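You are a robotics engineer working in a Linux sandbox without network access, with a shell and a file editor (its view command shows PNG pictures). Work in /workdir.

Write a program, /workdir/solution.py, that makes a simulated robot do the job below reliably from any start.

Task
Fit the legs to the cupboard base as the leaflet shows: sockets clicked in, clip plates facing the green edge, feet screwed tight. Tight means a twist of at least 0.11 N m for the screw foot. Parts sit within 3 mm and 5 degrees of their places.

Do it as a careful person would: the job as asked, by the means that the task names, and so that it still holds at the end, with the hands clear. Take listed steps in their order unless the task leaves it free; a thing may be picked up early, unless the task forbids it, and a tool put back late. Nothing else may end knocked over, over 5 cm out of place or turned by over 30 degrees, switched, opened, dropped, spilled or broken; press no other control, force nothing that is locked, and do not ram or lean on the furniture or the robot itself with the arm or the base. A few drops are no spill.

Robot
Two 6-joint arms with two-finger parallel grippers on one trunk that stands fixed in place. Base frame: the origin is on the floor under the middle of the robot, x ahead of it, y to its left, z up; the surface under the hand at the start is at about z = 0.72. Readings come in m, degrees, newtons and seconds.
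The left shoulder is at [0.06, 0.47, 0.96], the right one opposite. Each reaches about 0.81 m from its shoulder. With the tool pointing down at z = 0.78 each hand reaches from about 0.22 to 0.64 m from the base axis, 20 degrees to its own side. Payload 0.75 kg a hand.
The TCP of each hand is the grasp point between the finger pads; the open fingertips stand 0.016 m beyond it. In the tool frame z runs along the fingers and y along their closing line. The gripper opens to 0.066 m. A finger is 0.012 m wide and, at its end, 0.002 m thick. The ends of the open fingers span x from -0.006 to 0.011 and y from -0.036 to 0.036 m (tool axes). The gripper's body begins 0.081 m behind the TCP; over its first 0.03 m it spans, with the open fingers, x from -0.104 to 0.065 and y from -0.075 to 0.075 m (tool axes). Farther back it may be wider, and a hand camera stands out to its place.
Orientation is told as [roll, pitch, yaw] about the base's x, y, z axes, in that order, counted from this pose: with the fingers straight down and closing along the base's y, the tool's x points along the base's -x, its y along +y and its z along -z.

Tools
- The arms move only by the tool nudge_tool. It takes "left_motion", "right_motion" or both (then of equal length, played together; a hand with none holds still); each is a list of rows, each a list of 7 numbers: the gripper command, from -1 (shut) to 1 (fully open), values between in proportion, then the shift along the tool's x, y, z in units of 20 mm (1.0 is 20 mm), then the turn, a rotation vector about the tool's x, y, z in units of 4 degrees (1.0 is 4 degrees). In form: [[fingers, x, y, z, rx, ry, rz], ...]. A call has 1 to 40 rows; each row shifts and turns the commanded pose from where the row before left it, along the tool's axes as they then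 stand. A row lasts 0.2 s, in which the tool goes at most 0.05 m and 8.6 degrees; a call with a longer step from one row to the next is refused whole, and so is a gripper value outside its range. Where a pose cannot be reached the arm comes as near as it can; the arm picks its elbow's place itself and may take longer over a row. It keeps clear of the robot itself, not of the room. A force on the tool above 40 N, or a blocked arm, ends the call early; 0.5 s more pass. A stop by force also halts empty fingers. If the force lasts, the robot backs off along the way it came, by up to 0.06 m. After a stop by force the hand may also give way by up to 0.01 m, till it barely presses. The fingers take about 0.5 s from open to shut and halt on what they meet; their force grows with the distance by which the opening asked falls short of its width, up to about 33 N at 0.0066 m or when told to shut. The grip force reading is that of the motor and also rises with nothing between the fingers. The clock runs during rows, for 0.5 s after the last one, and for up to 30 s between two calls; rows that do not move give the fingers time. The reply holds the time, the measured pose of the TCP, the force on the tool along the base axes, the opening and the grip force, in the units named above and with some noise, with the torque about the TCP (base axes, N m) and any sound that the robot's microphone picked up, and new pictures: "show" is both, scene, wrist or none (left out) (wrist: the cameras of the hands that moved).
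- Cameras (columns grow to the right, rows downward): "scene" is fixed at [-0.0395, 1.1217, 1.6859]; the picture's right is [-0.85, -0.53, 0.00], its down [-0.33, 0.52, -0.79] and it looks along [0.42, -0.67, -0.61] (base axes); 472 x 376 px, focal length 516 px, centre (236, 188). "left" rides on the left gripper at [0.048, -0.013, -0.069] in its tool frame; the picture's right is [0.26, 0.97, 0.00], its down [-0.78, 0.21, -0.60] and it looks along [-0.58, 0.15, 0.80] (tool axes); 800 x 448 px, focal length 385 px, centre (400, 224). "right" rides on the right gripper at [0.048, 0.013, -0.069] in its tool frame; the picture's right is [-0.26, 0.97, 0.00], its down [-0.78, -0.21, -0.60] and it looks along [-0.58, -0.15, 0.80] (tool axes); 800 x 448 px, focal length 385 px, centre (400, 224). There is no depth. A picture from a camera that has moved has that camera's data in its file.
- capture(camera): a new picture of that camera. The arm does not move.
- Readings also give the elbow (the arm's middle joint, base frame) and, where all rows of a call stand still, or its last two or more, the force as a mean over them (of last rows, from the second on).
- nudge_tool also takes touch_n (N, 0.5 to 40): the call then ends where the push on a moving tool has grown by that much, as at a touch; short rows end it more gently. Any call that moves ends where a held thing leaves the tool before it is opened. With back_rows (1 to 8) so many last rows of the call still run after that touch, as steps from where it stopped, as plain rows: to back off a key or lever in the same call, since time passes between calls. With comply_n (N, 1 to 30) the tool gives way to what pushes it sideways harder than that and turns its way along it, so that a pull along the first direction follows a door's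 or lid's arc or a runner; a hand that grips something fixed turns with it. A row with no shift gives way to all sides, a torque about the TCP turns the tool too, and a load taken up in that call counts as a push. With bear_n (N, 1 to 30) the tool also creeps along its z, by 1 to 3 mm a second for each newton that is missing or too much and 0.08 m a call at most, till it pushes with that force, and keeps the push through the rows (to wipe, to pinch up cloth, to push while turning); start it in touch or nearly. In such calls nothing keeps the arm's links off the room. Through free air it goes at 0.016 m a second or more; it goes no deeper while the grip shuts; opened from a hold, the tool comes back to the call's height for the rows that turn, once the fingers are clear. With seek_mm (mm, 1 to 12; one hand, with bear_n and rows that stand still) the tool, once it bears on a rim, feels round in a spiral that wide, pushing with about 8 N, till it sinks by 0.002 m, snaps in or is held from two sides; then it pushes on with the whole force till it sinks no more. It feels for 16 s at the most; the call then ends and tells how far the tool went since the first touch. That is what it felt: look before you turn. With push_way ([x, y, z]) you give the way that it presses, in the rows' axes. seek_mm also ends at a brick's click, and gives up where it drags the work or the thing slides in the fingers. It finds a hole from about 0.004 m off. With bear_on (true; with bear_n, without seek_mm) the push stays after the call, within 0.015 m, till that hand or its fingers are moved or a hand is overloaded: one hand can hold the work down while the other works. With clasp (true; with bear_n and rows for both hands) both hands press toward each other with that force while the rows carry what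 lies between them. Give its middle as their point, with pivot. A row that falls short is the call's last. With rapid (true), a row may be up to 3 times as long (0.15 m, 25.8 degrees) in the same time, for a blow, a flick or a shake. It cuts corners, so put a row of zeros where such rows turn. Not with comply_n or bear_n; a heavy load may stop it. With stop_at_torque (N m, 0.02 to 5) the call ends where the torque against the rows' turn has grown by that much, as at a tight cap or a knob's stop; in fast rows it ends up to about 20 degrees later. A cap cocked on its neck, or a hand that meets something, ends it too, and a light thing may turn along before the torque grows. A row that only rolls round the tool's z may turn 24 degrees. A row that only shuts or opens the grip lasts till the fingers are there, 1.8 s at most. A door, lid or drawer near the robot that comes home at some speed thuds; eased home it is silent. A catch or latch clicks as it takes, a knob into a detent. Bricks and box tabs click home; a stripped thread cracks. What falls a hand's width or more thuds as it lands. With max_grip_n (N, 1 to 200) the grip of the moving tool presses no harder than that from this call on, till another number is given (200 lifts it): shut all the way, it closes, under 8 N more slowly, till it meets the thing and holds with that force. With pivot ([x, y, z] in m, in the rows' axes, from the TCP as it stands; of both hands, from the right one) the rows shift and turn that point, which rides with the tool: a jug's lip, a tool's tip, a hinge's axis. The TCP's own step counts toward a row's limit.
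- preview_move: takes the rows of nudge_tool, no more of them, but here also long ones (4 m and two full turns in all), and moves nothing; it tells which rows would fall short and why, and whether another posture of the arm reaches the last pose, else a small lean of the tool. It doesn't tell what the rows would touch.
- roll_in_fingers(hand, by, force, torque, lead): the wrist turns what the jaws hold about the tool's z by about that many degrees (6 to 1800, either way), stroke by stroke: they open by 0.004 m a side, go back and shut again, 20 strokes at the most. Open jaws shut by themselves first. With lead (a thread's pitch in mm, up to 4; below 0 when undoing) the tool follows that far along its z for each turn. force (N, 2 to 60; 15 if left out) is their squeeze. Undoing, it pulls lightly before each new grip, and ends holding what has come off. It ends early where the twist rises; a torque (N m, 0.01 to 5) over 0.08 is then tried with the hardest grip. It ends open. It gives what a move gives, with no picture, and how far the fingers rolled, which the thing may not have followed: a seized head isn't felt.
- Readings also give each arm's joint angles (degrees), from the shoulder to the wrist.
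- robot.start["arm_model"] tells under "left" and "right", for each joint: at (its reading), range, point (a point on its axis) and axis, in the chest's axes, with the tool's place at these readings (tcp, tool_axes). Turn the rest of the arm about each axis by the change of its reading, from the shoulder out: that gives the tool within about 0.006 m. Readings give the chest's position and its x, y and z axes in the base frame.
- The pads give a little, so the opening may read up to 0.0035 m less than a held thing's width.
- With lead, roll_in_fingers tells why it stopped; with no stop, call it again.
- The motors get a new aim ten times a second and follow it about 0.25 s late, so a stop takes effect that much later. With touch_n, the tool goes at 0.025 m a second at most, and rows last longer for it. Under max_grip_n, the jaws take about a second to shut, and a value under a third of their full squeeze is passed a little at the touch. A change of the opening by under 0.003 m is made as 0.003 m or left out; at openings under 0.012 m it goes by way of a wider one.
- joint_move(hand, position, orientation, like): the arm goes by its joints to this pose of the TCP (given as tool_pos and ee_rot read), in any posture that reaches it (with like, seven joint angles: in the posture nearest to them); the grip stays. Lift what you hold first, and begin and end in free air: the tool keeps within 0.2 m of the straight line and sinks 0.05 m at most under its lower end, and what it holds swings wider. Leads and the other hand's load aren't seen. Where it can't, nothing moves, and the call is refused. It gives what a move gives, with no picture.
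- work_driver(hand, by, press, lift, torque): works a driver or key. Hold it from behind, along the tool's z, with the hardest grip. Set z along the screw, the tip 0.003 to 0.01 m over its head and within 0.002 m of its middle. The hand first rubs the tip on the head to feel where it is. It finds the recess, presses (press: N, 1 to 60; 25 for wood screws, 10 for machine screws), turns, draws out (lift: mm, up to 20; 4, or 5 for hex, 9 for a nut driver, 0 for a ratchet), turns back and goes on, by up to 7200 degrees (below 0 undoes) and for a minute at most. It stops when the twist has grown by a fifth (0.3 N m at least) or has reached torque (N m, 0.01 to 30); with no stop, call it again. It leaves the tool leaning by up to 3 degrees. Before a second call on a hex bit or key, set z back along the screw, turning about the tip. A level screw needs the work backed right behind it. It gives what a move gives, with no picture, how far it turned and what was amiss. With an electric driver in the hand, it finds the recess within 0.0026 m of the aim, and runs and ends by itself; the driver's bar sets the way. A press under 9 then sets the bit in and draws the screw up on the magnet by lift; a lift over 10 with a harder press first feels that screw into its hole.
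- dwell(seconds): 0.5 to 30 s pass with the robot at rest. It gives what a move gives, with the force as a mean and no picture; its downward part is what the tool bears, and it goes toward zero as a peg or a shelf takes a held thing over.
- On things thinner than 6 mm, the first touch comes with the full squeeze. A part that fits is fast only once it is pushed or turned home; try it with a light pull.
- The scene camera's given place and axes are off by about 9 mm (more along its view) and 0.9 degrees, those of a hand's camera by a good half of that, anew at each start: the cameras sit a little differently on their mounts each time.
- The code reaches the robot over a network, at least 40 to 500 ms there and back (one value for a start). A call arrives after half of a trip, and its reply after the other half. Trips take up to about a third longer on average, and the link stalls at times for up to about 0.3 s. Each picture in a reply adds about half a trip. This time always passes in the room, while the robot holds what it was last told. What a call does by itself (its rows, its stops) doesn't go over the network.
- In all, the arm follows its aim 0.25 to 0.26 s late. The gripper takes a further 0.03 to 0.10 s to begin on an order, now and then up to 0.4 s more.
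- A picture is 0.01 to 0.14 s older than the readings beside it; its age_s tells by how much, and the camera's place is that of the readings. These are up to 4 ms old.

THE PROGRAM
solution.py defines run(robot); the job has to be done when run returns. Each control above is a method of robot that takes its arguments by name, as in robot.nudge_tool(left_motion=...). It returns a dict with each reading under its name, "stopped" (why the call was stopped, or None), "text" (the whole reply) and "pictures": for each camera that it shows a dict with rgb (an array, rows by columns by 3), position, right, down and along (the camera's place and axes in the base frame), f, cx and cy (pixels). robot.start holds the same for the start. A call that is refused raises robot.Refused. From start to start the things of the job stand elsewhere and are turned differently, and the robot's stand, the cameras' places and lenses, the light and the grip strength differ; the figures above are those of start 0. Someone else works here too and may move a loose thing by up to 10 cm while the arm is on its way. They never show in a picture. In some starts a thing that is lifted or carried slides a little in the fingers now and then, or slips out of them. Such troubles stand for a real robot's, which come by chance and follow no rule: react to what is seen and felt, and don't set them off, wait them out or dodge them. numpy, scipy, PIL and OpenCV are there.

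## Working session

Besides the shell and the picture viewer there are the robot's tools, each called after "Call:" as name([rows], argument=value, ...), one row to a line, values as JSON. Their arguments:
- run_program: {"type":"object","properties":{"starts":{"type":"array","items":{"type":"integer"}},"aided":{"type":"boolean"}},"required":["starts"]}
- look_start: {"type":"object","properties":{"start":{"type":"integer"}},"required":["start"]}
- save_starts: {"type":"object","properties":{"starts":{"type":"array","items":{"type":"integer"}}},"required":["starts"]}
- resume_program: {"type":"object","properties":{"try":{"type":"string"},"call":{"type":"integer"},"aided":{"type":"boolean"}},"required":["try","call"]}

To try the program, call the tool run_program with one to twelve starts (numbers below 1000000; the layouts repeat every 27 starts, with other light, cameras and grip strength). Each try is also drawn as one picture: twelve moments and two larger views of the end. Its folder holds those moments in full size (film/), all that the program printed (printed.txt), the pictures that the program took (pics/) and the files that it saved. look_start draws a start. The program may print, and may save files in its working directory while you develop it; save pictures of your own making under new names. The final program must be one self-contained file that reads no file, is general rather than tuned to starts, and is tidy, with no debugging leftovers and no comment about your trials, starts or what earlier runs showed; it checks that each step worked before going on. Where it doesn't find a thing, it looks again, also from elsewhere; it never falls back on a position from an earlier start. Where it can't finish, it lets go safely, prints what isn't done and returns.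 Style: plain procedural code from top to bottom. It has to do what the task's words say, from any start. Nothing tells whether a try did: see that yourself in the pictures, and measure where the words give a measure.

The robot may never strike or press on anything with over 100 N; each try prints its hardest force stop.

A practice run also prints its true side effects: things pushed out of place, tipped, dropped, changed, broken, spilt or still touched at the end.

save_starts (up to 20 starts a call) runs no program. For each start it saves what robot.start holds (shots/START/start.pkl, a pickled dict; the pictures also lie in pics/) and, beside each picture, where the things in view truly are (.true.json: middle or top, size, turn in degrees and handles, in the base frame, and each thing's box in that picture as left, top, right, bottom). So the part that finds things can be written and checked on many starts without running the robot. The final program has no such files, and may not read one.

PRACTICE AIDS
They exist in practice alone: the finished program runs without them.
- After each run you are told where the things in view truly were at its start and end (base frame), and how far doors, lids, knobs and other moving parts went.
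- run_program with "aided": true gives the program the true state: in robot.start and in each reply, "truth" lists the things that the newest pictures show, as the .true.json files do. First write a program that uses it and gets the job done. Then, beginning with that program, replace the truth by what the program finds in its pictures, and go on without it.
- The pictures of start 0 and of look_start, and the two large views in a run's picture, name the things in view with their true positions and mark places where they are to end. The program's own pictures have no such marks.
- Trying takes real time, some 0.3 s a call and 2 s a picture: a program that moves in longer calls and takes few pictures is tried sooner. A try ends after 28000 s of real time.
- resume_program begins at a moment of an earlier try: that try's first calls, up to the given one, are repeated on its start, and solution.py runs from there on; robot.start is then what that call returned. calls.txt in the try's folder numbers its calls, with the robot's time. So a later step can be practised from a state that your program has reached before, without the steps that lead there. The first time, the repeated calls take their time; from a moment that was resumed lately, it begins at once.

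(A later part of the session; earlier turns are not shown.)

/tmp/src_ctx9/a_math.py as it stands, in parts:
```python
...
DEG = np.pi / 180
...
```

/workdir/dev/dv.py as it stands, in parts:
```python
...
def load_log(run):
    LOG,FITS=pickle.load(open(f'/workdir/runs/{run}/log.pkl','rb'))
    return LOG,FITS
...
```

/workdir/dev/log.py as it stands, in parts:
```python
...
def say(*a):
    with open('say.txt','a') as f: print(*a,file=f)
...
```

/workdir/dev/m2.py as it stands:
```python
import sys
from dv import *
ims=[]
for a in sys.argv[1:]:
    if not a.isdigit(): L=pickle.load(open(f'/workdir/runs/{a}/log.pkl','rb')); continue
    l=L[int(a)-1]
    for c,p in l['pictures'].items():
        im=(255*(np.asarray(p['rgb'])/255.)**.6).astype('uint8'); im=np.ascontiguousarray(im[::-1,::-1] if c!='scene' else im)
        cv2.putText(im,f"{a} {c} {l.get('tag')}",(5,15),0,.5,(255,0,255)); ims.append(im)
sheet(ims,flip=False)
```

```bash
cd /workdir; cat dev/log.py; cat dev/t54.py; python dev/t54.py 022_start33 022_start36 022_start38 022_start44 022_start47 022_start52 2>&1 | tail -40
```

```text
# ---- development logging (not part of the final program)
import pickle, time, sys, traceback
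np.set_printoptions(suppress=True, linewidth=250, precision=1)
LOG=[]; FITS=[]; ALLTRUE={}; TR={'yb':None,'things':[]}; KN={'leg tube':'tube','leg socket':'socket','screw foot':'foot','plinth clip':'clip'}
HALF={'socket':(0,0,.021),'tube':(0,0,.0425),'foot':(0,0,.023),'clip':(.0065,0,.013)}
def say(*a):
    with open('say.txt','a') as f: print(*a,file=f)
def chain(n=2):
    f=sys._getframe(n); out=[]
    while f and f.f_code.co_name not in ('run','fit_one'):
        if not f.f_code.co_name.startswith(('w_','<')) and f.f_code.co_name not in ('drive','follow','send'): out.append(f.f_code.co_name)
        f=f.f_back
    return '<'.join(out[:3])
def note_truth(r):
    if r.get('truth'):
        for t in r['truth']:
            if 'panel' in t['name'] and TR['yb'] is None: TR['yb']=t['centre'][1]; TR['xb']=t['centre'][0]
        if TR['yb'] is not None:
            for t in r['truth']:
                if t['name'] in KN:
                    c=np.array(t['centre'])-[TR['xb'],TR['yb'],0]; ALLTRUE[(t['name'],*(c*50).round())]=(KN[t['name']],c,t['yaw'],t['tilt'],len(LOG))
        if TR['yb'] is not None: TR['things']=[(KN[t['name']],np.array(t['centre'])-[TR['xb'],TR['yb'],0],t['yaw'],t['tilt']) for t in r['truth'] if t['name'] in KN]
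def true_of(kind,T):
    c=moved(T,HALF[kind]); ts=[t for t in TR['things'] if t[0]==kind]
    if not ts: return ''
    t=min(ts,key=lambda t:length(t[1]-c))
    return f"TRUE {(t[1]*1e3).round().astype(int)} tilt {t[3]} yaw {t[2]} err {(c-t[1])*1e3}"+(f" dyaw {wrapped(heading(T[:3,0])-(t[2]-90)*DEG)/DEG:.0f}" if kind=='clip' else '')
def wrap(name):
    def deco(w):
        old=globals()[name]; globals()[name]=lambda *a,**k: w(old,*a,**k)
    return deco
@wrap('send')
def w_send(old,job,arm,rows,**o):
    c=chain(3)
    dropped=False
    if DEV.get('drop') and c.startswith('travel<hover_over') and arm['part'] and len(rows)>8 and not arm['part'].get('tested'):
        arm['part']['tested']=True; k=arm['part']['kind']; n=DEV.setdefault('dropped',{}).get(k,0)
        rng=DEV.setdefault('rng',np.random.default_rng(int(abs(job['left']['mount'][0,3])*1e9)%10**6+DEV.get('seed',0)))
        if rng.random()<DEV['drop'][k] and n<DEV.get('most',2):
            DEV['dropped'][k]=n+1; at=rng.integers(1,min(len(rows)-3,DEV.get('late',9))); rows=[list(r) for r in rows[:at+2]]+[[1.0]+[0.0]*6]*2+[[-1.0]+[0.0]*6]; o={}
            for r in rows[at:at+2]: r[0]=1.0
            say('DROP',k,'row',at); dropped=True
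    q0=arm['q'].copy(); r=old(job,arm,rows,**o); h=arm['hand']; note_truth(r)
    if dropped: r['stopped']='forced drop'
    ex=[l[:150] for l in r['text'].split('\n') if not l.startswith(('t:','left_','right_','chest','left joints','right joints'))]
    LOG.append(dict({k:v for k,v in r.items() if k not in('pictures','text')},mount=arm['mount'],hand=h,tag=c,model=arm['model'].copy(),q=arm['q'].copy(),aim=None,n=len(rows),ex=ex))
    say(f"#{len(LOG)} {c} {h[0]} t{r['t']:.0f} n{len(rows)}",moved(tool_of(arm),PAD)*1e3,'q',(arm['q']/DEG).round().astype(int),'F',np.round(r[h+'_wrist_force']).astype(int),'w%.1f'%(r[h+'_grip_width']*1e3),*(['low',arm['part']['pose'][:3,3]*1e3] if arm['part'] else []),r['stopped'] or '',ex or '')
    if DEV.get('states') and 'show' in o and c.startswith(('draw_back','travel<look')): pickle.dump({k:v for k,v in job.items() if k not in('robot','reply','bare')},open(f'state{len(LOG)}.pkl','wb'))
    return r
@wrap('restate_aim')
def w_restate(old,job,arm):
    q0=arm['q'].copy(); r0=job['reply']; old(job,arm); r=job['reply']; h=arm['hand']
    if not (LOG and LOG[-1]['t']==r['t']): LOG.append(dict({k:v for k,v in r.items() if k not in('pictures','text')},hand=h,tag='restate',q=arm['q'].copy(),aim=arm['aim'].copy(),ex=[]))
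    note_truth(r); say(f"#{len(LOG)} restate t{r['t']:.0f} moved",((arm['q']-q0)/DEG).round(1),r['stopped'] or '')
@wrap('stroke')
def w_stroke(old,job,arm,tools,press):
    ok=old(job,arm,tools,press); c=moved(tools[0],PAD); ts={t[0]:t for t in TR['things'] if length(t[1][:2]-c[:2])<.03}
    say('  STROKE',press,round(ok/DEG),*[f"{k} z{t[1][2]*1e3:.0f} y{t[2]:.0f} t{t[3]}" for k,t in sorted(ts.items()) if k!='socket'],'rel',(ts['foot'][2]-ts['tube'][2])%360 if 'tube' in ts and 'foot' in ts else ''); return ok
@wrap('drive')
def w_drive(old,job,arm,aims,*a,**o):
    r=old(job,arm,aims,*a,**o)
    if LOG: LOG[-1]['aim']=arm['aim'].copy()
    return r
@wrap('fit_part')
def w_fit_part(old,views,kind,T,*a,**k):
    f=old(views,kind,T,*a,**k); TR.setdefault('fits',[]).append(f); return f
@wrap('sight_part')
def w_sight_part(old,job,views,part,starts,spread,frame=None,*a,**k):
    T0=part['pose'].copy(); TR['fits']=[]; ok=old(job,views,part,starts,spread,frame,*a,**k); c=chain(3)
    f=([f for f in TR['fits'] if f['pose'] is part['pose']] or [max(TR['fits'],key=lambda f:f['worth'])])[0]
    mv=np.r_[(moved(f['pose'],HALF[part['kind']])-moved(T0,HALF[part['kind']]))*1e3,to_step(f['pose']@inverse(T0))[3:]/DEG]
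    if 'search' not in c or not ok:
        say(f"  see {c} {part['kind']} leg {part['leg']} {'ok' if ok else 'FAILED'} worth {f['worth']:.2f} {f['on_edge']}/{f['in_sight']} moved",mv,f"lean {lean(f['pose'])/DEG:.1f}",true_of(part['kind'],f['pose']))
    if len(views)==1:
        v=views[0]; FITS.append(dict(call=len(LOG),tag=c,kind=part['kind'],leg=part['leg'],before=T0,after=f['pose'],ok=ok,worth=f['worth'],spread=spread,frame=frame,starts=starts,truth=list(TR['things']),parts=[dict(p) for p in job['parts'] if p is not part],
            view=dict({k:v[k] for k in('camera','f','centre','q','opening','hand')},jpg=cv2.imencode('.jpg',v['rgb'],[1,96,cv2.IMWRITE_JPEG_SAMPLING_FACTOR,cv2.IMWRITE_JPEG_SAMPLING_FACTOR_444])[1],hid=cv2.imencode('.png',v['hidden'])[1])))
    return ok
@wrap('plan_move')
def w_plan_move(old,job,kind,goal):
    t0=time.process_time(); p=old(job,kind,goal)
    DEV['none']=0 if p else DEV.get('none',0)+1
    if not p: pickle.dump({k:v for k,v in job.items() if k not in('robot','reply','bare')},open(f'none{len(LOG)}.pkl','wb'))
    if DEV['none']>1 and DEV.get('drop'): DEV['none']=0; say('PLAN NONE twice'); raise Skip()
    say('PLAN',kind,goal[:2,3]*1e3,'cpu %.1f'%(time.process_time()-t0),*([p['key'][0],'cost %.1f'%p['cost'],'w%.0f'%(p['grasp']['width']*1e3)+'m'*(p['key'][1]>=len(grasps(kind,False))),'tilt %.0f'%(np.arccos(np.clip(-(p['part']['pose']@p['grasp']['tool'])[2,2],-1,1))/DEG),'lean %.0f'%(lean(p['part']['pose'])/DEG),'from',middle(p['part'])*1e3,'relay',None if p['relay'] is None else np.r_[moved(p['relay'],MIDDLES[kind])[:2]*1e3,lean(p['relay'])/DEG]] if p else ['NONE']))
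    return p
@wrap('search')
def w_search(old,job,near=None,views=()):
    say('SEARCH',chain(3),None if near is None else near*1e3); ok=old(job,near,views)
    say('FOUND',[k for k in COUNTS if missing(job,k)],*[f"{p['kind'][0]}{(middle(p)*1e3).round().astype(int)}{lean(p['pose'])/DEG:.0f}" for p in job['parts'] if p['leg'] is None]); return ok
def packed(v): return dict({k:v[k] for k in('camera','f','centre','q','opening','hand')},jpg=cv2.imencode('.jpg',v['rgb'],[1,96,cv2.IMWRITE_JPEG_SAMPLING_FACTOR,cv2.IMWRITE_JPEG_SAMPLING_FACTOR_444])[1],hid=cv2.imencode('.png',v['hidden'])[1])
@wrap('looks_with')
def w_looks_with(old,job,arm,looks):
    vs=old(job,arm,looks); return vs
@wrap('detect')
def w_detect(old,job,views,fallen,least):
    before=[dict(p) for p in job['parts']]; t0=time.process_time(); hints=old(job,views,fallen,least)
    if len(LOG)>45 and (len(job['parts'])>len(before) or fallen and any(missing(job,k) for k in COUNTS)):
        new=job['parts'][len(before):]
        say('  DETECT',len(LOG),len(views),'cpu %.0f'%(time.process_time()-t0),*[f"{p['kind']} lean {lean(p['pose'])/DEG:.0f} {true_of(p['kind'],p['pose'])}" for p in new])
        pickle.dump(dict(views=[packed(v) for v in views],before=before,after=[dict(p) for p in job['parts']],truth=list(ALLTRUE.values()),job={k:v for k,v in job.items() if k not in('robot','reply','bare')}),open(f'detect{len(LOG)}.pkl','wb'))
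    return hints
@wrap('plan_strokes')
def w_plan_strokes(old,job,part):
    p=old(job,part); say('STROKES',part['leg'],p[0],'tilt %.0f'%(p[1]/DEG),'span',5*len(p[2])-5); return p
@wrap('fit_one')
def w_fit_one(old,job,kind,leg):
    if (kind,leg)==DEV.get('until'): return False
    say('STEP',kind,leg); pickle.dump({k:v for k,v in job.items() if k not in('robot','reply','bare')},open(f'state{len(LOG)}.pkl','wb')); say('  state',len(LOG))
    try: ok=old(job,kind,leg)
    except Skip: ok=False
    say('DONE' if ok else 'GAVE UP',kind,leg); return ok
def resumed(robot,run,n,yb):
    job=pickle.load(open(f'/workdir/runs/{run}/state{n}.pkl','rb')); job['robot']=robot; job['reply']=robot.start; TR['yb']=yb; TR['xb']=.54
    for h in HANDS: job[h].setdefault('lasting',job[h]['model'])
    for p in job['parts']: p.setdefault('failed',[]); p.setdefault('tries',0)
    note_reply(job,robot.start); note_truth(robot.start); return job
def tells(leg):
    say('   TRUE',*[f"{t[0]}{(t[1]*1e3).round().astype(int)} yaw {t[2]} tilt {t[3]};" for t in TR['things'] if length(t[1][:2]-HOLES[leg][:2])<.03])
DEV={}
class Skip(Exception): pass
def drop_test(p,most=2,seed=0,kinds=COUNTS):
    def main(robot):
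        job={"robot": robot, "reply": robot.start, "parts": [], **{hand: new_arm(robot.start, hand) for hand in HANDS}}
        get_bearings(job)
        for kind,leg in STEPS:
            if kind in kinds and (not SEATS[kind][2] or is_home(on_leg(job,SEATS[kind][2],leg))): fit_one(job,kind,leg)
        for leg in (2,3):
            if on_leg(job,'clip',leg) and on_leg(job,'foot',leg): check_clip(job,leg)
        for h in HANDS: park(job,job[h])
        print('undone',[s for s in STEPS if not is_home(on_leg(job,*s))],DEV.get('dropped'))
    DEV.update(main=main,drop=dict(zip(COUNTS,p)),most=most,seed=seed)
def go_on(run,n,yb,steps=None):
    def main(robot):
        job=resumed(robot,run,n,yb)
        if all(fit_one(job,kind,leg) for kind,leg in steps or [s for s in STEPS if not is_home(on_leg(job,*s))]) and not steps:
            for leg in (2,3): check_clip(job,leg)
        for h in HANDS: park(job,job[h])
    DEV['main']=main
_run=run
def run(robot):
    note_truth(robot.start)
    try: DEV.get('main',_run)(robot)
    except Exception: say(traceback.format_exc()); print(traceback.format_exc()[-600:])
    finally: pickle.dump((LOG,FITS),open('log.pkl','wb'))
from dv import *
import re
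for run in sys.argv[1:]:
    LOG,FITS=load_log(run); txt=open(f'/workdir/runs/{run}/say.txt').read()
    for leg in range(4):
        fs=[f for f in FITS if f['kind']=='foot' and f['leg']==leg]
        if not fs: continue
        rel=[]
        for f in fs:
            ts={t[0]:t for t in f['truth'] if length(t[1][:2]-HOLES[leg][:2])<.03}
            if 'foot' in ts and 'tube' in ts and ts['foot'][1][2]<.86: rel.append((ts['foot'][2]-ts['tube'][2],ts['foot'][2],ts['foot'][1][2],f['call']))
        r=np.array(rel); d=(-np.diff(r[:,0])+20)%360-20; df=(-np.diff(r[:,1])+20)%360-20
        c0,c1=int(r[0,3]),int(r[-1,3]); st=[l for l in LOG[c0:c1] if l['tag'].startswith('stroke') and l[l['hand']+'_grip_width']<.06][-3:]
        print(run,leg,'rel total',d.sum(),'foot total',df.sum(),'z',r[0,2],r[-1,2].round(3),'last',d[-4:].astype(int),'Fz',[round(l[l['hand']+'_wrist_force'][2]) for l in st],'q',(st[-1]['q']/DEG).round().astype(int)[1:3])
Traceback (most recent call last):
  File "/workdir/dev/t54.py", line 14, in <module>
    print(run,leg,'rel total',d.sum(),'foot total',df.sum(),'z',r[0,2],r[-1,2].round(3),'last',d[-4:].astype(int),'Fz',[round(l[l['hand']+'_wrist_force'][2]) for l in st],'q',(st[-1]['q']/DEG).round().astype(int)[1:3])
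                                                                                                                                                                                ~~^^^^
IndexError: list index out of range
```

```bash
cd /workdir; cat src/[a-w]_*.py > /tmp/final.py; python -m pyflakes /tmp/final.py; awk '{ if (length($0)>130) c++ } END {print c, "lines over 130"}' /tmp/final.py; awk '{ if (length($0)>120) c++ } END {print c, "lines over 120"}' /tmp/final.py; wc /tmp/final.py; python - <<'E'
import ast,re
s=open('/tmp/final.py').read()
t=ast.parse(s)
names=[]
for n in t.body:
    if isinstance(n,ast.FunctionDef): names.append(n.name)
    if isinstance(n,ast.Assign):
        for x in n.targets:
            for y in ast.walk(x):
                if isinstance(y,ast.Name): names.append(y.id)
for n in sorted(set(names)):
    if len(re.findall(r'\b'+n+r'\b',s))<2: print('unused',n)
E
ls runs/023_start2; cat runs/022_start36/printed.txt | tail -5
```

```text
27 lines over 130
78 lines over 120
 1850 11864 89247 /tmp/final.py
calls.txt
detect112.pkl
detect136.pkl
detect150.pkl
detect175.pkl
detect204.pkl
detect232.pkl
detect258.pkl
detect286.pkl
detect85.pkl
film
film.png
log.pkl
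pics
printed.txt
say.txt
solution.py
state33.pkl
state57.pkl
All four legs are fitted.
python3.13: No module named pyflakes
```

```bash
cd /workdir; grep -E "STROKE|^STEP foot|see .* foot" runs/022_start36/say.txt | head -60 | cut -c1-170
```

```text
STEP foot 0
  see sight_resting<take_hold<bring foot leg None ok worth 1.00 102/102 moved [ 0.3 -0.7  0.  -0.1 -0.3  0.6] lean 0.4 TRUE [ 110 -205  763] tilt 0 yaw -90.0 err [ 0.4 -0
  see sight_held<hover_over<put_on_leg foot leg None ok worth 0.69 122/177 moved [-0.3 -0.   1.1 -0.2 -0.4  0.1] lean 0.5 TRUE [ 98 -87 899] tilt 1 yaw -72.0 err [-0.9 -0
  see sight_resting<let_go<put_on_leg foot leg 0 ok worth 0.96 107/112 moved [-0.4 -0.6  0.7  0.2 -0.3  1. ] lean 0.3 TRUE [ 95 -88 854] tilt 0 yaw -72.0 err [ 0.8 -0.4  
STROKES 0 right tilt 50 span 110
  STROKE 8 111 foot z853 y177 t0 tube z803 y81 t0 rel 96.0
  STROKE 8 111 foot z853 y66 t0 tube z803 y75 t0 rel 351.0
  STROKE 8 110 foot z852 y-44 t0 tube z803 y70 t0 rel 246.0
  STROKE 8 110 foot z851 y-155 t0 tube z803 y64 t0 rel 141.0
  STROKE 8 110 foot z850 y95 t0 tube z803 y58 t0 rel 37.0
  STROKE 8 110 foot z849 y-15 t0 tube z803 y52 t0 rel 293.0
  STROKE 8 111 foot z848 y-126 t0 tube z803 y45 t0 rel 189.0
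  STROKE 8 110 foot z847 y123 t0 tube z803 y40 t0 rel 83.0
  STROKE 21 111 foot z846 y11 t0 tube z803 y37 t0 rel 334.0
  STROKE 21 111 foot z845 y-101 t0 tube z803 y35 t0 rel 224.0
  STROKE 21 111 foot z845 y147 t0 tube z803 y-61 t0 rel 208.0
  STROKE 21 111 foot z845 y35 t0 tube z803 y-173 t0 rel 208.0
  STROKE 21 111 foot z845 y-77 t0 tube z803 y76 t0 rel 207.0
  STROKE 21 101 foot z845 y-179 t0 tube z803 y-25 t0 rel 206.0
  see sight_resting<look_again<find_again foot leg 0 ok worth 0.95 116/122 moved [ 0.2 -0.1  0.3  0.1  0.1 -0.2] lean 0.2 TRUE [ 96 -88 845] tilt 0 yaw -179.0 err [ 0.1 -
STEP foot 1
  see sight_resting<take_hold<bring foot leg None ok worth 0.95 147/154 moved [ 0.4 -0.6 -0.3 -0.2 -0.1 -0.1] lean 0.3 TRUE [  25 -205  763] tilt 0 yaw -90.0 err [ 0.7 -0
  see sight_held<hover_over<set_down foot leg None ok worth 0.97 159/164 moved [ 0.7  0.7  0.6  0.2 -0.5 -0.3] lean 0.5 TRUE [-218  -78  774] tilt 0 yaw -51.0 err [ 0.9 -
  see sight_resting<let_go<set_down foot leg None ok worth 0.82 125/152 moved [-0.5  0.5 -1.8 -0.9  0.8  1.5] lean 1.0 TRUE [-216  -79  743] tilt 0 yaw -51.0 err [ 1.2 -0
  see sight_resting<take_hold<bring foot leg None ok worth 0.78 102/131 moved [ 0.2 -0.8  1.4  0.5 -1.   0.9] lean 0.4 TRUE [-216  -79  743] tilt 0 yaw -51.0 err [ 1.4 -1
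  see sight_held<hover_over<put_on_leg foot leg None ok worth 0.80 135/168 moved [-0.1  0.8  0.3  1.1  0.1  0. ] lean 1.7 TRUE [ 93  91 887] tilt 1 yaw -62.0 err [ 0.5 -0
  see sight_resting<let_go<put_on_leg foot leg 1 ok worth 0.99 106/107 moved [ 0.6 -0.1  0.4  0.1  0.2  0.2] lean 0.2 TRUE [ 96  88 854] tilt 0 yaw -62.0 err [ 1.2 -0.1  
STROKES 1 left tilt 50 span 80
  STROKE 8 0 foot z854 y-62 t0 tube z804 y134 t0 rel 164.0
  STROKE 8 80 foot z854 y-141 t0 tube z803 y130 t0 rel 89.0
  STROKE 8 80 foot z853 y139 t0 tube z803 y125 t0 rel 14.0
  STROKE 8 79 foot z852 y59 t0 tube z803 y120 t0 rel 299.0
  STROKE 8 80 foot z852 y-20 t0 tube z803 y116 t0 rel 224.0
  STROKE 8 80 foot z851 y-99 t0 tube z803 y111 t0 rel 150.0
  STROKE 8 80 foot z851 y-179 t0 tube z803 y105 t0 rel 76.0
  STROKE 8 80 foot z850 y102 t0 tube z803 y101 t0 rel 1.0
  STROKE 8 79 foot z849 y23 t0 tube z803 y97 t0 rel 286.0
  STROKE 8 80 foot z849 y-56 t0 tube z803 y92 t0 rel 212.0
  STROKE 8 80 foot z848 y-135 t0 tube z803 y87 t0 rel 138.0
  STROKE 8 80 foot z847 y144 t0 tube z803 y82 t0 rel 62.0
  STROKE 21 81 foot z847 y65 t0 tube z803 y82 t0 rel 343.0
  STROKE 21 81 foot z846 y-17 t0 tube z803 y80 t0 rel 263.0
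  STROKE 21 80 foot z845 y-96 t0 tube z803 y76 t0 rel 188.0
  STROKE 21 80 foot z845 y-175 t0 tube z803 y12 t0 rel 173.0
  STROKE 21 81 foot z845 y106 t0 tube z803 y-64 t0 rel 170.0
  STROKE 21 81 foot z845 y26 t0 tube z803 y-144 t0 rel 170.0
  STROKE 21 81 foot z845 y-53 t0 tube z803 y137 t0 rel 170.0
  STROKE 21 66 foot z845 y-118 t0 tube z803 y72 t0 rel 170.0
  see sight_resting<look_again<find_again foot leg 1 ok worth 0.84 101/120 moved [ 0.5  0.3 -0.2 -0.2  0.3 -0.4] lean 0.4 TRUE [ 96  89 845] tilt 0 yaw -118.0 err [ 1.  -
STEP foot 2
  see sight_resting<take_hold<bring foot leg None ok worth 0.95 144/152 moved [ 1.2 -0.3 -0.2 -0.3 -0.2 -0.4] lean 0.5 TRUE [  25 -290  763] tilt 0 yaw -90.0 err [ 0.9 -0
  see sight_held<hover_over<put_on_leg foot leg None ok worth 0.97 118/122 moved [-0.1 -0.7  0.5  0.4 -1.1  0.1] lean 1.3 TRUE [-95 -90 899] tilt 1 yaw -70.0 err [ 0.6 -0
  see sight_resting<let_go<put_on_leg foot leg 2 ok worth 1.00 114/114 moved [-0.2 -0.8  0.3  0.5 -0.1 -0.1] lean 0.3 TRUE [-96 -89 855] tilt 1 yaw -70.0 err [ 0.1 -1.2 -
STROKES 2 right tilt 0 span 180
  STROKE 8 180 clip z801 y-91 t0 foot z853 y109 t0 tube z804 y-153 t0 rel 262.0
  STROKE 8 180 clip z801 y-91 t0 foot z852 y-71 t0 tube z804 y-161 t0 rel 90.0
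  STROKE 8 180 clip z801 y-92 t0 foot z850 y109 t0 tube z804 y-169 t0 rel 278.0
  STROKE 8 180 clip z801 y-92 t0 foot z849 y-72 t0 tube z804 y-178 t0 rel 106.0
  STROKE 8 180 clip z801 y-92 t0 foot z847 y108 t0 tube z803 y171 t0 rel 297.0
  STROKE 21 180 clip z801 y-92 t0 foot z846 y-72 t0 tube z803 y166 t0 rel 122.0
```

```bash
cd /workdir; cat > dev/t76.py <<'E'
"""thread totals from the STROKE lines: relative turn of foot against tube, and the tail"""
import re,sys,numpy as np
for run in sys.argv[1:]:
    txt=open(f'/workdir/runs/{run}/say.txt').read()
    for blk in txt.split('STROKES ')[1:]:
        head=blk.split('\n')[0]
        rows=re.findall(r'STROKE (\d+) (-?\d+) .*?foot z(\d+) y(-?\d+) t\d+ tube z(\d+) y(-?\d+) t\d+ rel ([\d.]+)',blk.split('STEP')[0])
        if not rows: print(run,head,'no rows'); continue
        r=np.array(rows,float); d=(-np.diff(r[:,6])+20)%360-20; dt=(-np.diff(r[:,5])+20)%360-20
        first=r[0,1]*0.95
        slip=sum(x for x,y in zip(dt,d) if x>y)
        print(run,head,'| rel total ~%.0f'%(d.sum()+first),'z',int(r[-1,2]),'tail',d[-4:].astype(int),'tube spun %.0f'%slip)
E
python dev/t76.py 022_start33 022_start36 022_start38 022_start44 022_start47 022_start52
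```

```text
022_start33 0 right tilt 50 span 90 | rel total ~1075 z 845 tail [39  2  2  0] tube spun 313
022_start33 1 left tilt 45 span 90 | rel total ~1082 z 845 tail [8 0 0 0] tube spun 282
022_start33 2 right tilt 0 span 180 | rel total ~1080 z 845 tail [161 175  84  -1] tube spun 277
022_start33 3 left tilt 0 span 180 | rel total ~1075 z 845 tail [171 174  46   4] tube spun 309
022_start36 0 right tilt 50 span 110 | rel total ~1075 z 845 tail [16  0  1  1] tube spun 420
022_start36 1 left tilt 50 span 80 | rel total ~1074 z 845 tail [3 0 0 0] tube spun 364
022_start36 2 right tilt 0 span 180 | rel total ~1072 z 845 tail [175  40   1   0] tube spun 364
022_start36 3 left tilt 0 span 180 | rel total ~1077 z 845 tail [175  65   0   0] tube spun 324
022_start38 0 right tilt 55 span 90 | rel total ~1082 z 845 tail [1 0 0 0] tube spun 439
022_start38 1 left tilt 50 span 100 | rel total ~1083 z 845 tail [2 4 1 1] tube spun 378
022_start38 2 right tilt 0 span 180 | rel total ~1084 z 845 tail [171 173  62   0] tube spun 298
022_start38 3 left tilt 0 span 180 | rel total ~1076 z 845 tail [173 174  48   0] tube spun 312
022_start44 0 right tilt 50 span 90 | rel total ~1080 z 845 tail [7 0 0 0] tube spun 392
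022_start44 1 left tilt 50 span 100 | rel total ~1083 z 845 tail [32  6  1  0] tube spun 309
022_start44 2 right tilt 0 span 180 | rel total ~1074 z 845 tail [164 174  51   1] tube spun 307
022_start44 3 left tilt 0 span 180 | rel total ~1070 z 845 tail [170 175  44  -1] tube spun 318
022_start47 0 right tilt 50 span 90 | rel total ~1074 z 845 tail [42  0 -1  1] tube spun 313
022_start47 1 left tilt 45 span 90 | rel total ~1080 z 845 tail [0 0 1 0] tube spun 387
022_start47 2 right tilt 0 span 180 | rel total ~1074 z 845 tail [168 174  57   1] tube spun 301
022_start47 3 left tilt 0 span 180 | rel total ~1075 z 845 tail [175  43  -1   0] tube spun 371
022_start52 0 right tilt 45 span 90 | rel total ~234 z 852 tail [77 81 76  0] tube spun 0
022_start52 0 right tilt 50 span 90 | rel total ~843 z 845 tail [0 1 0 3] tube spun 527
022_start52 1 left tilt 45 span 90 | rel total ~1083 z 845 tail [-1  1 -1  1] tube spun 459
022_start52 2 right tilt 0 span 180 | rel total ~1070 z 845 tail [173 173  57   0] tube spun 302
022_start52 3 left tilt 0 span 180 | rel total ~1076 z 845 tail [172 172  83   3] tube spun 275
```

```bash
cd /workdir; cat dev/dv.py | head -40; cat > dev/t77.py <<'E'
from dv import *
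for run in sys.argv[1:]:
    LOG,FITS=load_log(run)
    rows=[]
    for i,l in enumerate(LOG):
        h=l['hand']
        if l['tag'].startswith('stroke') and l.get('n',0)>8 and l[h+'_grip_width']<.06:
            rows.append((i,h,l[h+'_moment'][2],l[h+'_wrist_force'][2],l['q'][4]/DEG))
    out=[];last=None
    for r in rows:
        if last is None or r[0]-last>14: out.append([])
        out[-1].append(r); last=r[0]
    for o in out: print(run,o[0][1],'Mz',' '.join('%.2f'%r[2] for r in o[-10:]),'| Fz',' '.join('%.0f'%r[3] for r in o[-10:]))
E
cd dev; python t77.py 022_start33 022_start36 022_start38 022_start44 022_start47 022_start52
```

```text
import sys, glob, pickle, json, time
_src = ''.join(open(f).read() for f in sorted(glob.glob('/workdir/src/[a-w]_*.py')))
exec(compile(_src, 'src', 'exec'))
from scipy.optimize import least_squares
np.set_printoptions(suppress=True, linewidth=220, precision=3)
def read_tool(l, h): return shift(*SHOULDERS[h]) @ forward(read_joints(l, h))
def draw(view, at, col, im=None):
    im = np.clip(view['rgb'],0,255).astype('uint8').copy() if im is None else im
    for u in at:
        if abs(u).max() < 3000: cv2.circle(im, tuple(np.round(u*8).astype(int)), 5, col, -1, cv2.LINE_AA, 3)
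    return im
def sheet(ims, cols=2, f='/workdir/pics/m1.png', flip=True, scale=1):
    ims = [i[::-1, ::-1] if flip else i for i in ims]
    H = max(i.shape[0] for i in ims); W = max(i.shape[1] for i in ims)
    out = np.zeros((H*((len(ims)+cols-1)//cols), W*cols, 3), 'uint8')
    for k, i in enumerate(ims): out[k//cols*H:k//cols*H+i.shape[0], k%cols*W:k%cols*W+i.shape[1]] = i
    if scale != 1: out = cv2.resize(out, None, fx=scale, fy=scale, interpolation=cv2.INTER_AREA if scale < 1 else cv2.INTER_CUBIC)
    cv2.imwrite(f, out[..., ::-1])
def offline_cal(L, h, yb, tags=('panel',)):
    """calibrate one arm from logged pictures, the panel's place being known"""
    mount = np.mean([to_step(inverse(read_tool(l, h)) @ picture_pose(l['pictures'][h])) for l in L if h in l['pictures'] and h+'_ee_rot' in l], axis=0); mount = from_step(mount)
    m0 = np.zeros(18); m0[6:9] = SHOULDERS[h] - [0.54, yb, 0]
    sig = np.r_[np.full(6, .06), .003, .003, .002, np.full(3, .005), np.full(3, .01), np.full(3, .001)]
    m = m0.copy(); obs = []
    for rep in range(2):
      obs = []
      for l in L:
        if l.get('tag') not in tags or h not in l['pictures'] or h+'_ee_rot' not in l: continue
        q = read_joints(l, h); best = None
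        for a, b in ([(0, 0)] if (obs or rep) else [(a, b) for a in (-4, 0, 4) for b in (-4, 0, 4)]):
            C = true_camera(m, mount, q) @ from_step([0, 0, 0, a*DEG, b*DEG, 0]); v = new_view(l['pictures'][h], C)
            v['hidden'] = cv2.dilate((v['rgb'].max(2) < 0).astype('uint8'), np.ones((5, 5)))
            f = fit([v], C, inverse(C), panel_outline, spread_of(.01, .05), (24, 16, 10, 6, 3, 2, 2) if not rep else (6, 3, 2, 2))
            if best is None or f['on_edge'] > best['on_edge']: best = f; best['C'] = inverse(f['pose']) @ C
        if best['on_edge'] < 120: continue
        W = np.linalg.cholesky(np.linalg.inv(np.linalg.inv(best['known']+np.eye(6)) + spread_of(.0003, .0007))).T
        obs.append((q, best['C'], W))
        def res(x): return np.concatenate([W @ to_step(inverse(C) @ true_camera(x, mount, q)) for q, C, W in obs] + [(x-m0)/sig])
        if not rep: m = least_squares(res, m, x_scale=sig).x
      s = least_squares(res, m, x_scale=sig, loss='soft_l1'); m = s.x
022_start33 right Mz 0.16 0.11 0.11 0.07 0.14 0.12 0.19 0.19 0.20 0.14 | Fz 13 13 13 29 28 27 26 28 27 27
022_start33 left Mz 0.12 0.14 0.11 0.05 0.18 0.13 0.18 0.17 0.18 0.22 | Fz 12 12 11 28 28 27 27 26 27 27
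022_start33 right Mz 0.00 0.04 0.02 0.03 0.04 0.02 0.08 0.12 | Fz -1 5 2 6 4 18 19 19
022_start33 left Mz 0.01 0.00 0.06 0.03 0.05 0.05 0.07 0.14 | Fz -1 5 8 6 6 18 18 16
022_start36 right Mz 0.11 0.10 0.13 0.10 0.12 0.10 0.17 0.10 0.17 0.25 | Fz 14 13 12 13 28 28 28 28 29 28
022_start36 left Mz 0.15 0.14 0.14 0.16 0.14 0.21 0.22 0.26 0.31 0.15 | Fz 15 15 27 27 27 27 27 27 26 24
022_start36 right Mz 0.05 0.06 0.02 0.08 0.04 0.04 0.15 0.14 0.16 | Fz 5 6 7 6 6 17 18 16 23
022_start36 left Mz 0.03 0.06 0.04 0.02 0.00 0.03 0.08 0.06 | Fz 7 6 2 2 4 15 16 18
022_start38 right Mz 0.09 0.15 0.10 0.18 0.20 0.21 0.15 0.13 0.18 0.19 | Fz 14 14 15 28 29 28 28 28 28 27
022_start38 left Mz 0.19 0.13 0.11 0.11 0.14 0.14 0.27 0.22 0.23 0.28 | Fz 14 14 15 13 27 28 28 29 28 27
022_start38 right Mz 0.03 0.02 0.03 0.04 0.01 0.05 0.16 0.08 | Fz 3 1 2 5 4 16 18 18
022_start38 left Mz 0.02 0.05 0.03 0.02 0.01 0.02 0.05 0.11 | Fz 3 5 6 6 7 17 18 16
022_start44 right Mz 0.15 0.07 0.11 0.08 0.22 0.26 0.17 0.23 0.23 0.06 | Fz 12 13 12 29 28 27 28 28 27 20
022_start44 left Mz 0.17 0.11 0.12 0.11 0.13 0.15 0.20 0.17 0.26 0.12 | Fz 14 12 13 29 28 28 28 28 27 25
022_start44 right Mz 0.00 0.02 0.01 0.02 0.03 -0.01 0.12 0.14 | Fz 2 7 4 4 6 12 16 18
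022_start44 left Mz 0.06 0.03 0.05 0.02 0.01 0.07 0.13 0.14 | Fz 3 2 5 6 3 18 18 17
022_start47 right Mz 0.11 0.13 0.13 0.16 0.19 0.15 0.24 0.29 0.25 0.25 | Fz 13 13 14 27 28 26 27 27 27 27
022_start47 left Mz 0.14 0.15 0.11 0.16 0.14 0.27 0.26 0.17 0.11 0.24 | Fz 13 15 13 27 27 28 28 28 27 26
022_start47 right Mz 0.03 0.02 0.03 0.05 0.07 0.01 0.14 0.10 | Fz 4 0 8 6 8 19 19 15
022_start47 left Mz 0.07 0.03 0.04 0.04 0.02 0.07 0.12 0.12 0.17 | Fz 4 4 6 5 7 12 18 16 26
022_start52 right Mz 0.11 0.15 0.15 | Fz 9 11 12
022_start52 right Mz 0.15 0.16 0.15 0.30 0.33 0.31 0.30 0.28 0.27 0.23 | Fz 14 13 13 27 27 27 28 26 27 28
022_start52 left Mz 0.07 0.11 0.09 0.12 0.24 0.25 0.21 0.23 0.14 0.20 | Fz 12 11 12 26 26 26 27 27 27 26
022_start52 right Mz 0.01 0.03 0.08 0.02 0.03 0.01 0.12 0.06 | Fz 6 1 6 5 4 17 18 15
022_start52 left Mz -0.01 0.05 0.05 0.01 0.02 0.06 0.12 0.11 | Fz 0 3 -0 3 7 17 13 17
```

```bash
cd /workdir; ls -la dev/x*.py dev/e*.py dev/exp.py dev/m2.py; ls runs; grep -l -i "roll_in_fingers\|stop_at_torque" dev/*.py runs/*/solution.py
```

```text
-rw-r--r-- 1 agent agent 2893 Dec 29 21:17 dev/e1.py
-rw-r--r-- 1 agent agent 1014 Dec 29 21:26 dev/e2.py
-rw-r--r-- 1 agent agent 4128 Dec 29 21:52 dev/e3.py
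-rw-r--r-- 1 agent agent 1382 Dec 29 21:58 dev/e4.py
-rw-r--r-- 1 agent agent 1538 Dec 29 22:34 dev/e5.py
-rw-r--r-- 1 agent agent  393 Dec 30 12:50 dev/ed.py
-rw-r--r-- 1 agent agent 4173 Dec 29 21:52 dev/exp.py
-rw-r--r-- 1 agent agent 4173 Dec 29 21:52 dev/exp.py
-rw-r--r-- 1 agent agent  442 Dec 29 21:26 dev/m2.py
-rw-r--r-- 1 agent agent 1689 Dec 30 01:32 dev/x1.py
-rw-r--r-- 1 agent agent 1649 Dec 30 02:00 dev/x2.py
-rw-r--r-- 1 agent agent 2963 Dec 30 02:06 dev/x3.py
-rw-r--r-- 1 agent agent 1635 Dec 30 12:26 dev/x4.py
-rw-r--r-- 1 agent agent 1125 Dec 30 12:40 dev/x5.py
002_start1
004_start0
005_start1
006_start0
006_start5
006_start7
007_start3
007_start7
008_start0
008_start2
008_start3
008_start5
009_start2
010_start0
010_start2
010_start3
010_start5
011_start2
012_start0
012_start1
012_start12
012_start18
012_start22
012_start23
012_start24
012_start26
012_start3
012_start4
012_start5
012_start8
013_start2
013_start5
014_start0
014_start2
014_start3
014_start4
015_start2
016_start2
017_start2
018_start2
019_start0
019_start18
019_start2
019_start3
019_start4
019_start5
020_start1
020_start10
020_start3
020_start4
021_start13
021_start7
022_start33
022_start36
022_start38
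022_start44
022_start47
022_start52
023_start2
023_start3
dev/e2.py
runs/009_start2/solution.py
```

```bash
cd /workdir; cat dev/x1.py; echo ------; cat dev/x2.py; echo ------; cat dev/x3.py; echo -----; cat dev/x4.py; echo ----; cat dev/x5.py; echo; grep -n "stop_at_torque\|roll_in" runs/009_start2/solution.py
```

```text
def main(robot):
    job=resumed(robot,'014_start2',262,.01); leg=3
    for _ in range(3):
        if on_leg(job,'foot',leg) is None: bring(job,'foot',leg)
    part=on_leg(job,'foot',leg); arm=job['left']; hole=HOLES[leg]; toward=heading(hole-arm['model'][6:9])
    arm['grip']=1.; rim=np.r_[hole[:2],part['pose'][2,3]+.041]
    def tool(a,z=0): return shift(*rim)@shift(z=z)@aimed(toward+a*DEG,0)@shift(*-PAD)
    travel(job,arm,in_reach(arm,tool(90,.03)),show='wrist'); tells(leg)
    def stroke(force,a0,a1,pieces=1):
        follow(job,arm,straight(arm,tool(a0)),stride=.008); settle(job,arm,tool(a0),within=1.2*MM,tries=2); set_fingers(job,arm,0)
        error=resting_error(arm,arm['q'],SHOULDER_DOWN); say('FORCE',force)
        for b0,b1 in zip(np.linspace(a0,a1,pieces+1),np.linspace(a0,a1,pieces+1)[1:]):
            path=[in_reach(arm,tool(a)) for a in np.linspace(b0,b1,2+int(abs(b1-b0)/6.5))]
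            aims=[q-error+push_offsets(arm,q,force) for q in path]
            drive(job,arm,row_steps(arm['aim'],aims[0],.02)+aims[1:],show='wrist'); say('   M',job['reply']['left_moment'],'dq',((arm['q']-arm['aim'])/DEG).round(2).tolist()); tells(leg)
        ease(job,arm); set_fingers(job,arm,.066); follow(job,arm,[in_reach(arm,tool(a)) for a in np.linspace(a1,a0,8)])
    for i in range(7):
        stroke((0,0,-7),90,-90); rim[2]=max(rim[2]-.0015,SCREWED_Z+.041)
    out=np.r_[np.cos(toward),np.sin(toward),0]
    stroke((0,0,-7),90,-90,2)
    stroke((0,0,-20),45,-45,3)
    stroke(out*4+(0,0,-7),45,-45,3)
    stroke(out*8+(0,0,-7),45,-45,3)
    pickle.dump({k:v for k,v in job.items() if k not in('robot','reply','bare')},open(f'state{len(LOG)}.pkl','wb'))
DEV['main']=main
------
def main(robot):
    job={"robot": robot, "reply": robot.start, "parts": [], **{hand: new_arm(robot.start, hand) for hand in HANDS}}
    follow(job,job['right'],[PARKED]); arm=job['left']
    rim=np.array([.44,.1,.92]); toward=heading(rim-arm['model'][6:9])
    def tool(a,off): return shift(*rim)@aimed(toward+a*DEG,0)@shift(*-np.array(off))
    def probe(tag,home):
        out=[]
        for s in (1,-1):
            drive(job,arm,[home+s*2*DEG,home+s*2*DEG,home,home]); out.append((arm['q']-home)/DEG)
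        say('PROBE',tag,np.mean(out,axis=0).round(2).tolist())
    for name,off,pairs in (('pure',(0,0,0),3),('3mm',(.003,0,.007),3),('10mm',(.01,0,.007),3)):
        qs=[in_reach(arm,tool(a,off)) for a in np.linspace(90,-90,29)]
        drive(job,arm,row_steps(arm['aim'],qs[0],.03)); probe(name+' before',qs[0])
        for _ in range(pairs): drive(job,arm,qs[1:]); drive(job,arm,qs[::-1][1:])
        probe(name+' after',qs[0])
    T=shift(*SHOULDERS['left'])@forward(qs[0]); rot=Rotation.from_matrix((T@FINGERS_DOWN)[:3,:3]).as_euler('xyz',degrees=True)
    r=robot.joint_move(hand='left',position=T[:3,3].tolist(),orientation=rot.tolist(),like=job['reply']['left_joint angles']); note_reply(job,r); say(r['text'][:900])
    probe('after joint_move',qs[0])
    qs=[in_reach(arm,tool(a,(.003,0,.007))) for a in np.linspace(90,-90,29)]
    drive(job,arm,row_steps(arm['aim'],qs[0],.03))
    for _ in range(3): follow(job,arm,qs[1:]); follow(job,arm,qs[::-4][1:])
    drive(job,arm,qs[:1]); probe('after follow',qs[0])
    for _ in range(3): set_fingers(job,arm,0); set_fingers(job,arm,.066)
    probe('after fingers',qs[0])
DEV['main']=main
------
def sync(job,arm):
    T=shift(*SHOULDERS[arm['hand']])@forward(arm['aim']); rot=Rotation.from_matrix((T@FINGERS_DOWN)[:3,:3]).as_euler('xyz',degrees=True)
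    q0=arm['q'].copy(); t0=job['reply']['t']
    r=job['robot'].joint_move(hand=arm['hand'],position=T[:3,3].tolist(),orientation=rot.tolist(),like=job['reply'][arm['hand']+'_joint angles']); note_reply(job,r); say('SYNC moved',((arm['q']-q0)/DEG).round(2).tolist(),r['t']-t0)
def main(robot):
    job=resumed(robot,'015_start2',112,.01); leg=3
    part=on_leg(job,'foot',leg); arm=job['left']; R=job['right']; hole=HOLES[leg]; toward=heading(hole-arm['model'][6:9])
    rim=np.r_[hole[:2],SCREWED_Z+.042]
    def tool(a,z=0): return shift(*rim)@shift(z=z)@aimed(toward+a*DEG,0)@shift(*-PAD)
    def probe(tag):
        home=in_reach(arm,tool(45,.06)); follow(job,arm,straight(arm,tool(45,.06))); out=[]
        for s in (1,-1):
            drive(job,arm,[home+s*2*DEG,home+s*2*DEG,home,home]); out.append((arm['q']-home)/DEG)
        say('PROBE',tag,np.mean(out,axis=0).round(2).tolist())
    def down(a):
        follow(job,arm,straight(arm,tool(a,.03))); settle(job,arm,tool(a,.03),within=2*MM,tries=2); follow(job,arm,straight(arm,tool(a)),stride=.008); settle(job,arm,tool(a),within=1.2*MM,tries=3)
    probe('first'); sync(job,arm); arm['play'][:]=0; probe('synced')
    down(45)
    for _ in range(4): set_fingers(job,arm,0); set_fingers(job,arm,.066)
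    probe('grips'); down(45)
    for _ in range(4):
        set_fingers(job,arm,0); drive(job,arm,row_steps(arm['aim'],arm['q']-resting_error(arm,arm['q'],SHOULDER_DOWN)+push_offsets(arm,arm['q'],(0,0,-7)),.02)); ease(job,arm); set_fingers(job,arm,.066)
    probe('pushes'); sync(job,arm)
    follow(job,arm,straight(arm,tool(45,.12)))
    grip=shift(*hole[:2],.832)@aimed(15*DEG,80*DEG)@shift(*-PAD); R['grip']=grip_for(.06)
    say('Q',in_reach(R,grip)/DEG,in_reach(R,grip@shift(z=-.05))/DEG)
    follow(job,R,[in_reach(R,shift(z=.1)@grip@shift(z=-.06))]); follow(job,R,straight(R,grip@shift(z=-.06))); settle(job,R,grip@shift(z=-.06),within=2*MM)
    follow(job,R,straight(R,grip),stride=.008); settle(job,R,grip,within=1.2*MM); set_fingers(job,R,0,show='both'); tells(leg)
    a=(195*DEG-toward)/DEG-360+30; say('A',a)
    rim[2]+=.003; down(a); set_fingers(job,arm,0,show='both'); tells(leg)
    def turn(b):
        aim=arm['aim'].copy(); aim[5]+=b*DEG
        drive(job,arm,row_steps(arm['aim'],aim,.02),show='wrist'); m1=job['reply']['left_moment'][2]; ts={t[0]:t for t in TR['things'] if length(t[1][:2]-hole[:2])<.03}
        drive(job,arm,[aim]*5)
        say('TURN',b,'M',m1,job['reply']['left_moment'][2],'dq5 %.2f'%((arm['q']-arm['aim'])[5]/DEG),'q5 %.1f'%(arm['q'][5]/DEG),*[f"{k} {ts[k][2]}" for k in ('foot','tube') if k in ts],'rel',(ts['foot'][2]-ts['tube'][2])%360 if 'tube' in ts and 'foot' in ts else '')
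    for b in (-1,-1,-1,-2,-3,-4,-6,-8,-10,-10,6,6,6,5,5,5,4,4,4,4,4,4,4,4,4,6,6,6,6,6,8,8,8,8): turn(b)
DEV['main']=main
-----
from dv import *
import dv
def loop_of(points): return np.stack([points, np.roll(points, -1, axis=0)], axis=1)
def clip_edges():
    half=np.linspace(23,149,10)*DEG
    edges=[]
    for z in (0,0.018):
        outer=np.c_[0.0205*np.cos(half),0.0205*np.sin(half),np.full(10,z)]
        line=np.vstack([(0.026,0.008,z),outer,arc(0.0165,z)[::-1],(outer*(1,-1,1))[::-1],(0.026,-0.008,z)])
        edges.append(loop_of(line)[:-1])
    edges.append(np.stack([np.vstack([arc(r,z)[[0,-1]] for r in (0.0165,0.0205)]) for z in (0,0.018)],axis=1))
    edges.append(CLIP_PLATE[[(a,a|bit) for a in range(8) for bit in (1,2,4) if not a&bit]])
    return np.vstack(edges)
CLIP_EDGES=clip_edges()
def in_clip(points,on_tube):
    x,y,z=points[...,0],np.abs(points[...,1]),points[...,2]
    out=np.hypot(x,y); low=(z>0)&(z<0.018)
    inn=(low&(out>0.0165)&((out<0.0205)&(x>-0.857*out)|(x>0)&(x<0.026)&(y<0.008)))|((x>0.026)&(x<0.0298)&(y<0.0217)&(z>0)&(z<0.026))
    return inn|(out<0.016) if on_tube else inn
def clip_outline2(view,T,on_tube=False):
    seen, eye = inverse(view["camera"]) @ T, (inverse(T) @ view["camera"])[:3, 3]
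    sides=wrapped(heading(eye)+np.array([1,-1])*np.arccos(min(1,0.0205/length(eye[:2]))))
    edges=np.vstack([CLIP_EDGES]+[[moved(turn_z(a),block((0.0205,),(0,),(0,0.018)))] for a in sides if 23*DEG<abs(a)<149*DEG])
    points,outward=along_edges(view,seen,edges[:,0],edges[:,1])
    rays=(eye-points)/np.linalg.norm(eye-points,axis=1,keepdims=True)
    shown=~in_clip(points[:,None]+rays[:,None]*np.arange(0.001,0.055,0.0015)[:,None],on_tube).any(axis=1)
    return points[shown],outward[shown],np.zeros(shown.sum())
----
from dv import *
import dv
SET=['020_start3/detect329','020_start3/detect439','021_start13/detect179','021_start13/detect203','021_start13/detect274','021_start13/detect293','021_start13/detect417','021_start13/detect485','021_start13/detect515','021_start13/detect558','021_start13/detect585','021_start13/detect807','021_start13/detect834','021_start13/detect887','021_start7/detect105','021_start7/detect126','021_start7/detect250','021_start7/detect455','022_start33/detect260','021_start13/detect241','021_start13/detect166','020_start4/detect424','022_start44/detect847','022_start33/detect976']
def load_case(name):
    if isinstance(name,int):
        S=recal(name); job={'parts':[]}; detect(job,S['views'],False,.72); return job,S['views'],[t for t in S['things'] if t[0]=='clip']
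    D=pickle.load(open(f'/workdir/runs/{name}.pkl','rb')); job=D['job']; n=int(name.split('detect')[1])
    job['parts']=[p for p in D['before'] if p['kind']!='clip' or p['leg'] is not None]
    vs=[view_of({'view':v}) for v in D['views']]
    return job,vs,[t for t in D['truth'] if t[0]=='clip' and t[4]>=n-len(vs) and t[1][2]<.795]

599:            t0=time.time(); r=robot.roll_in_fingers(hand='left',by=180,force=15,lead=4,torque=0.15); note_reply(job,r)
```

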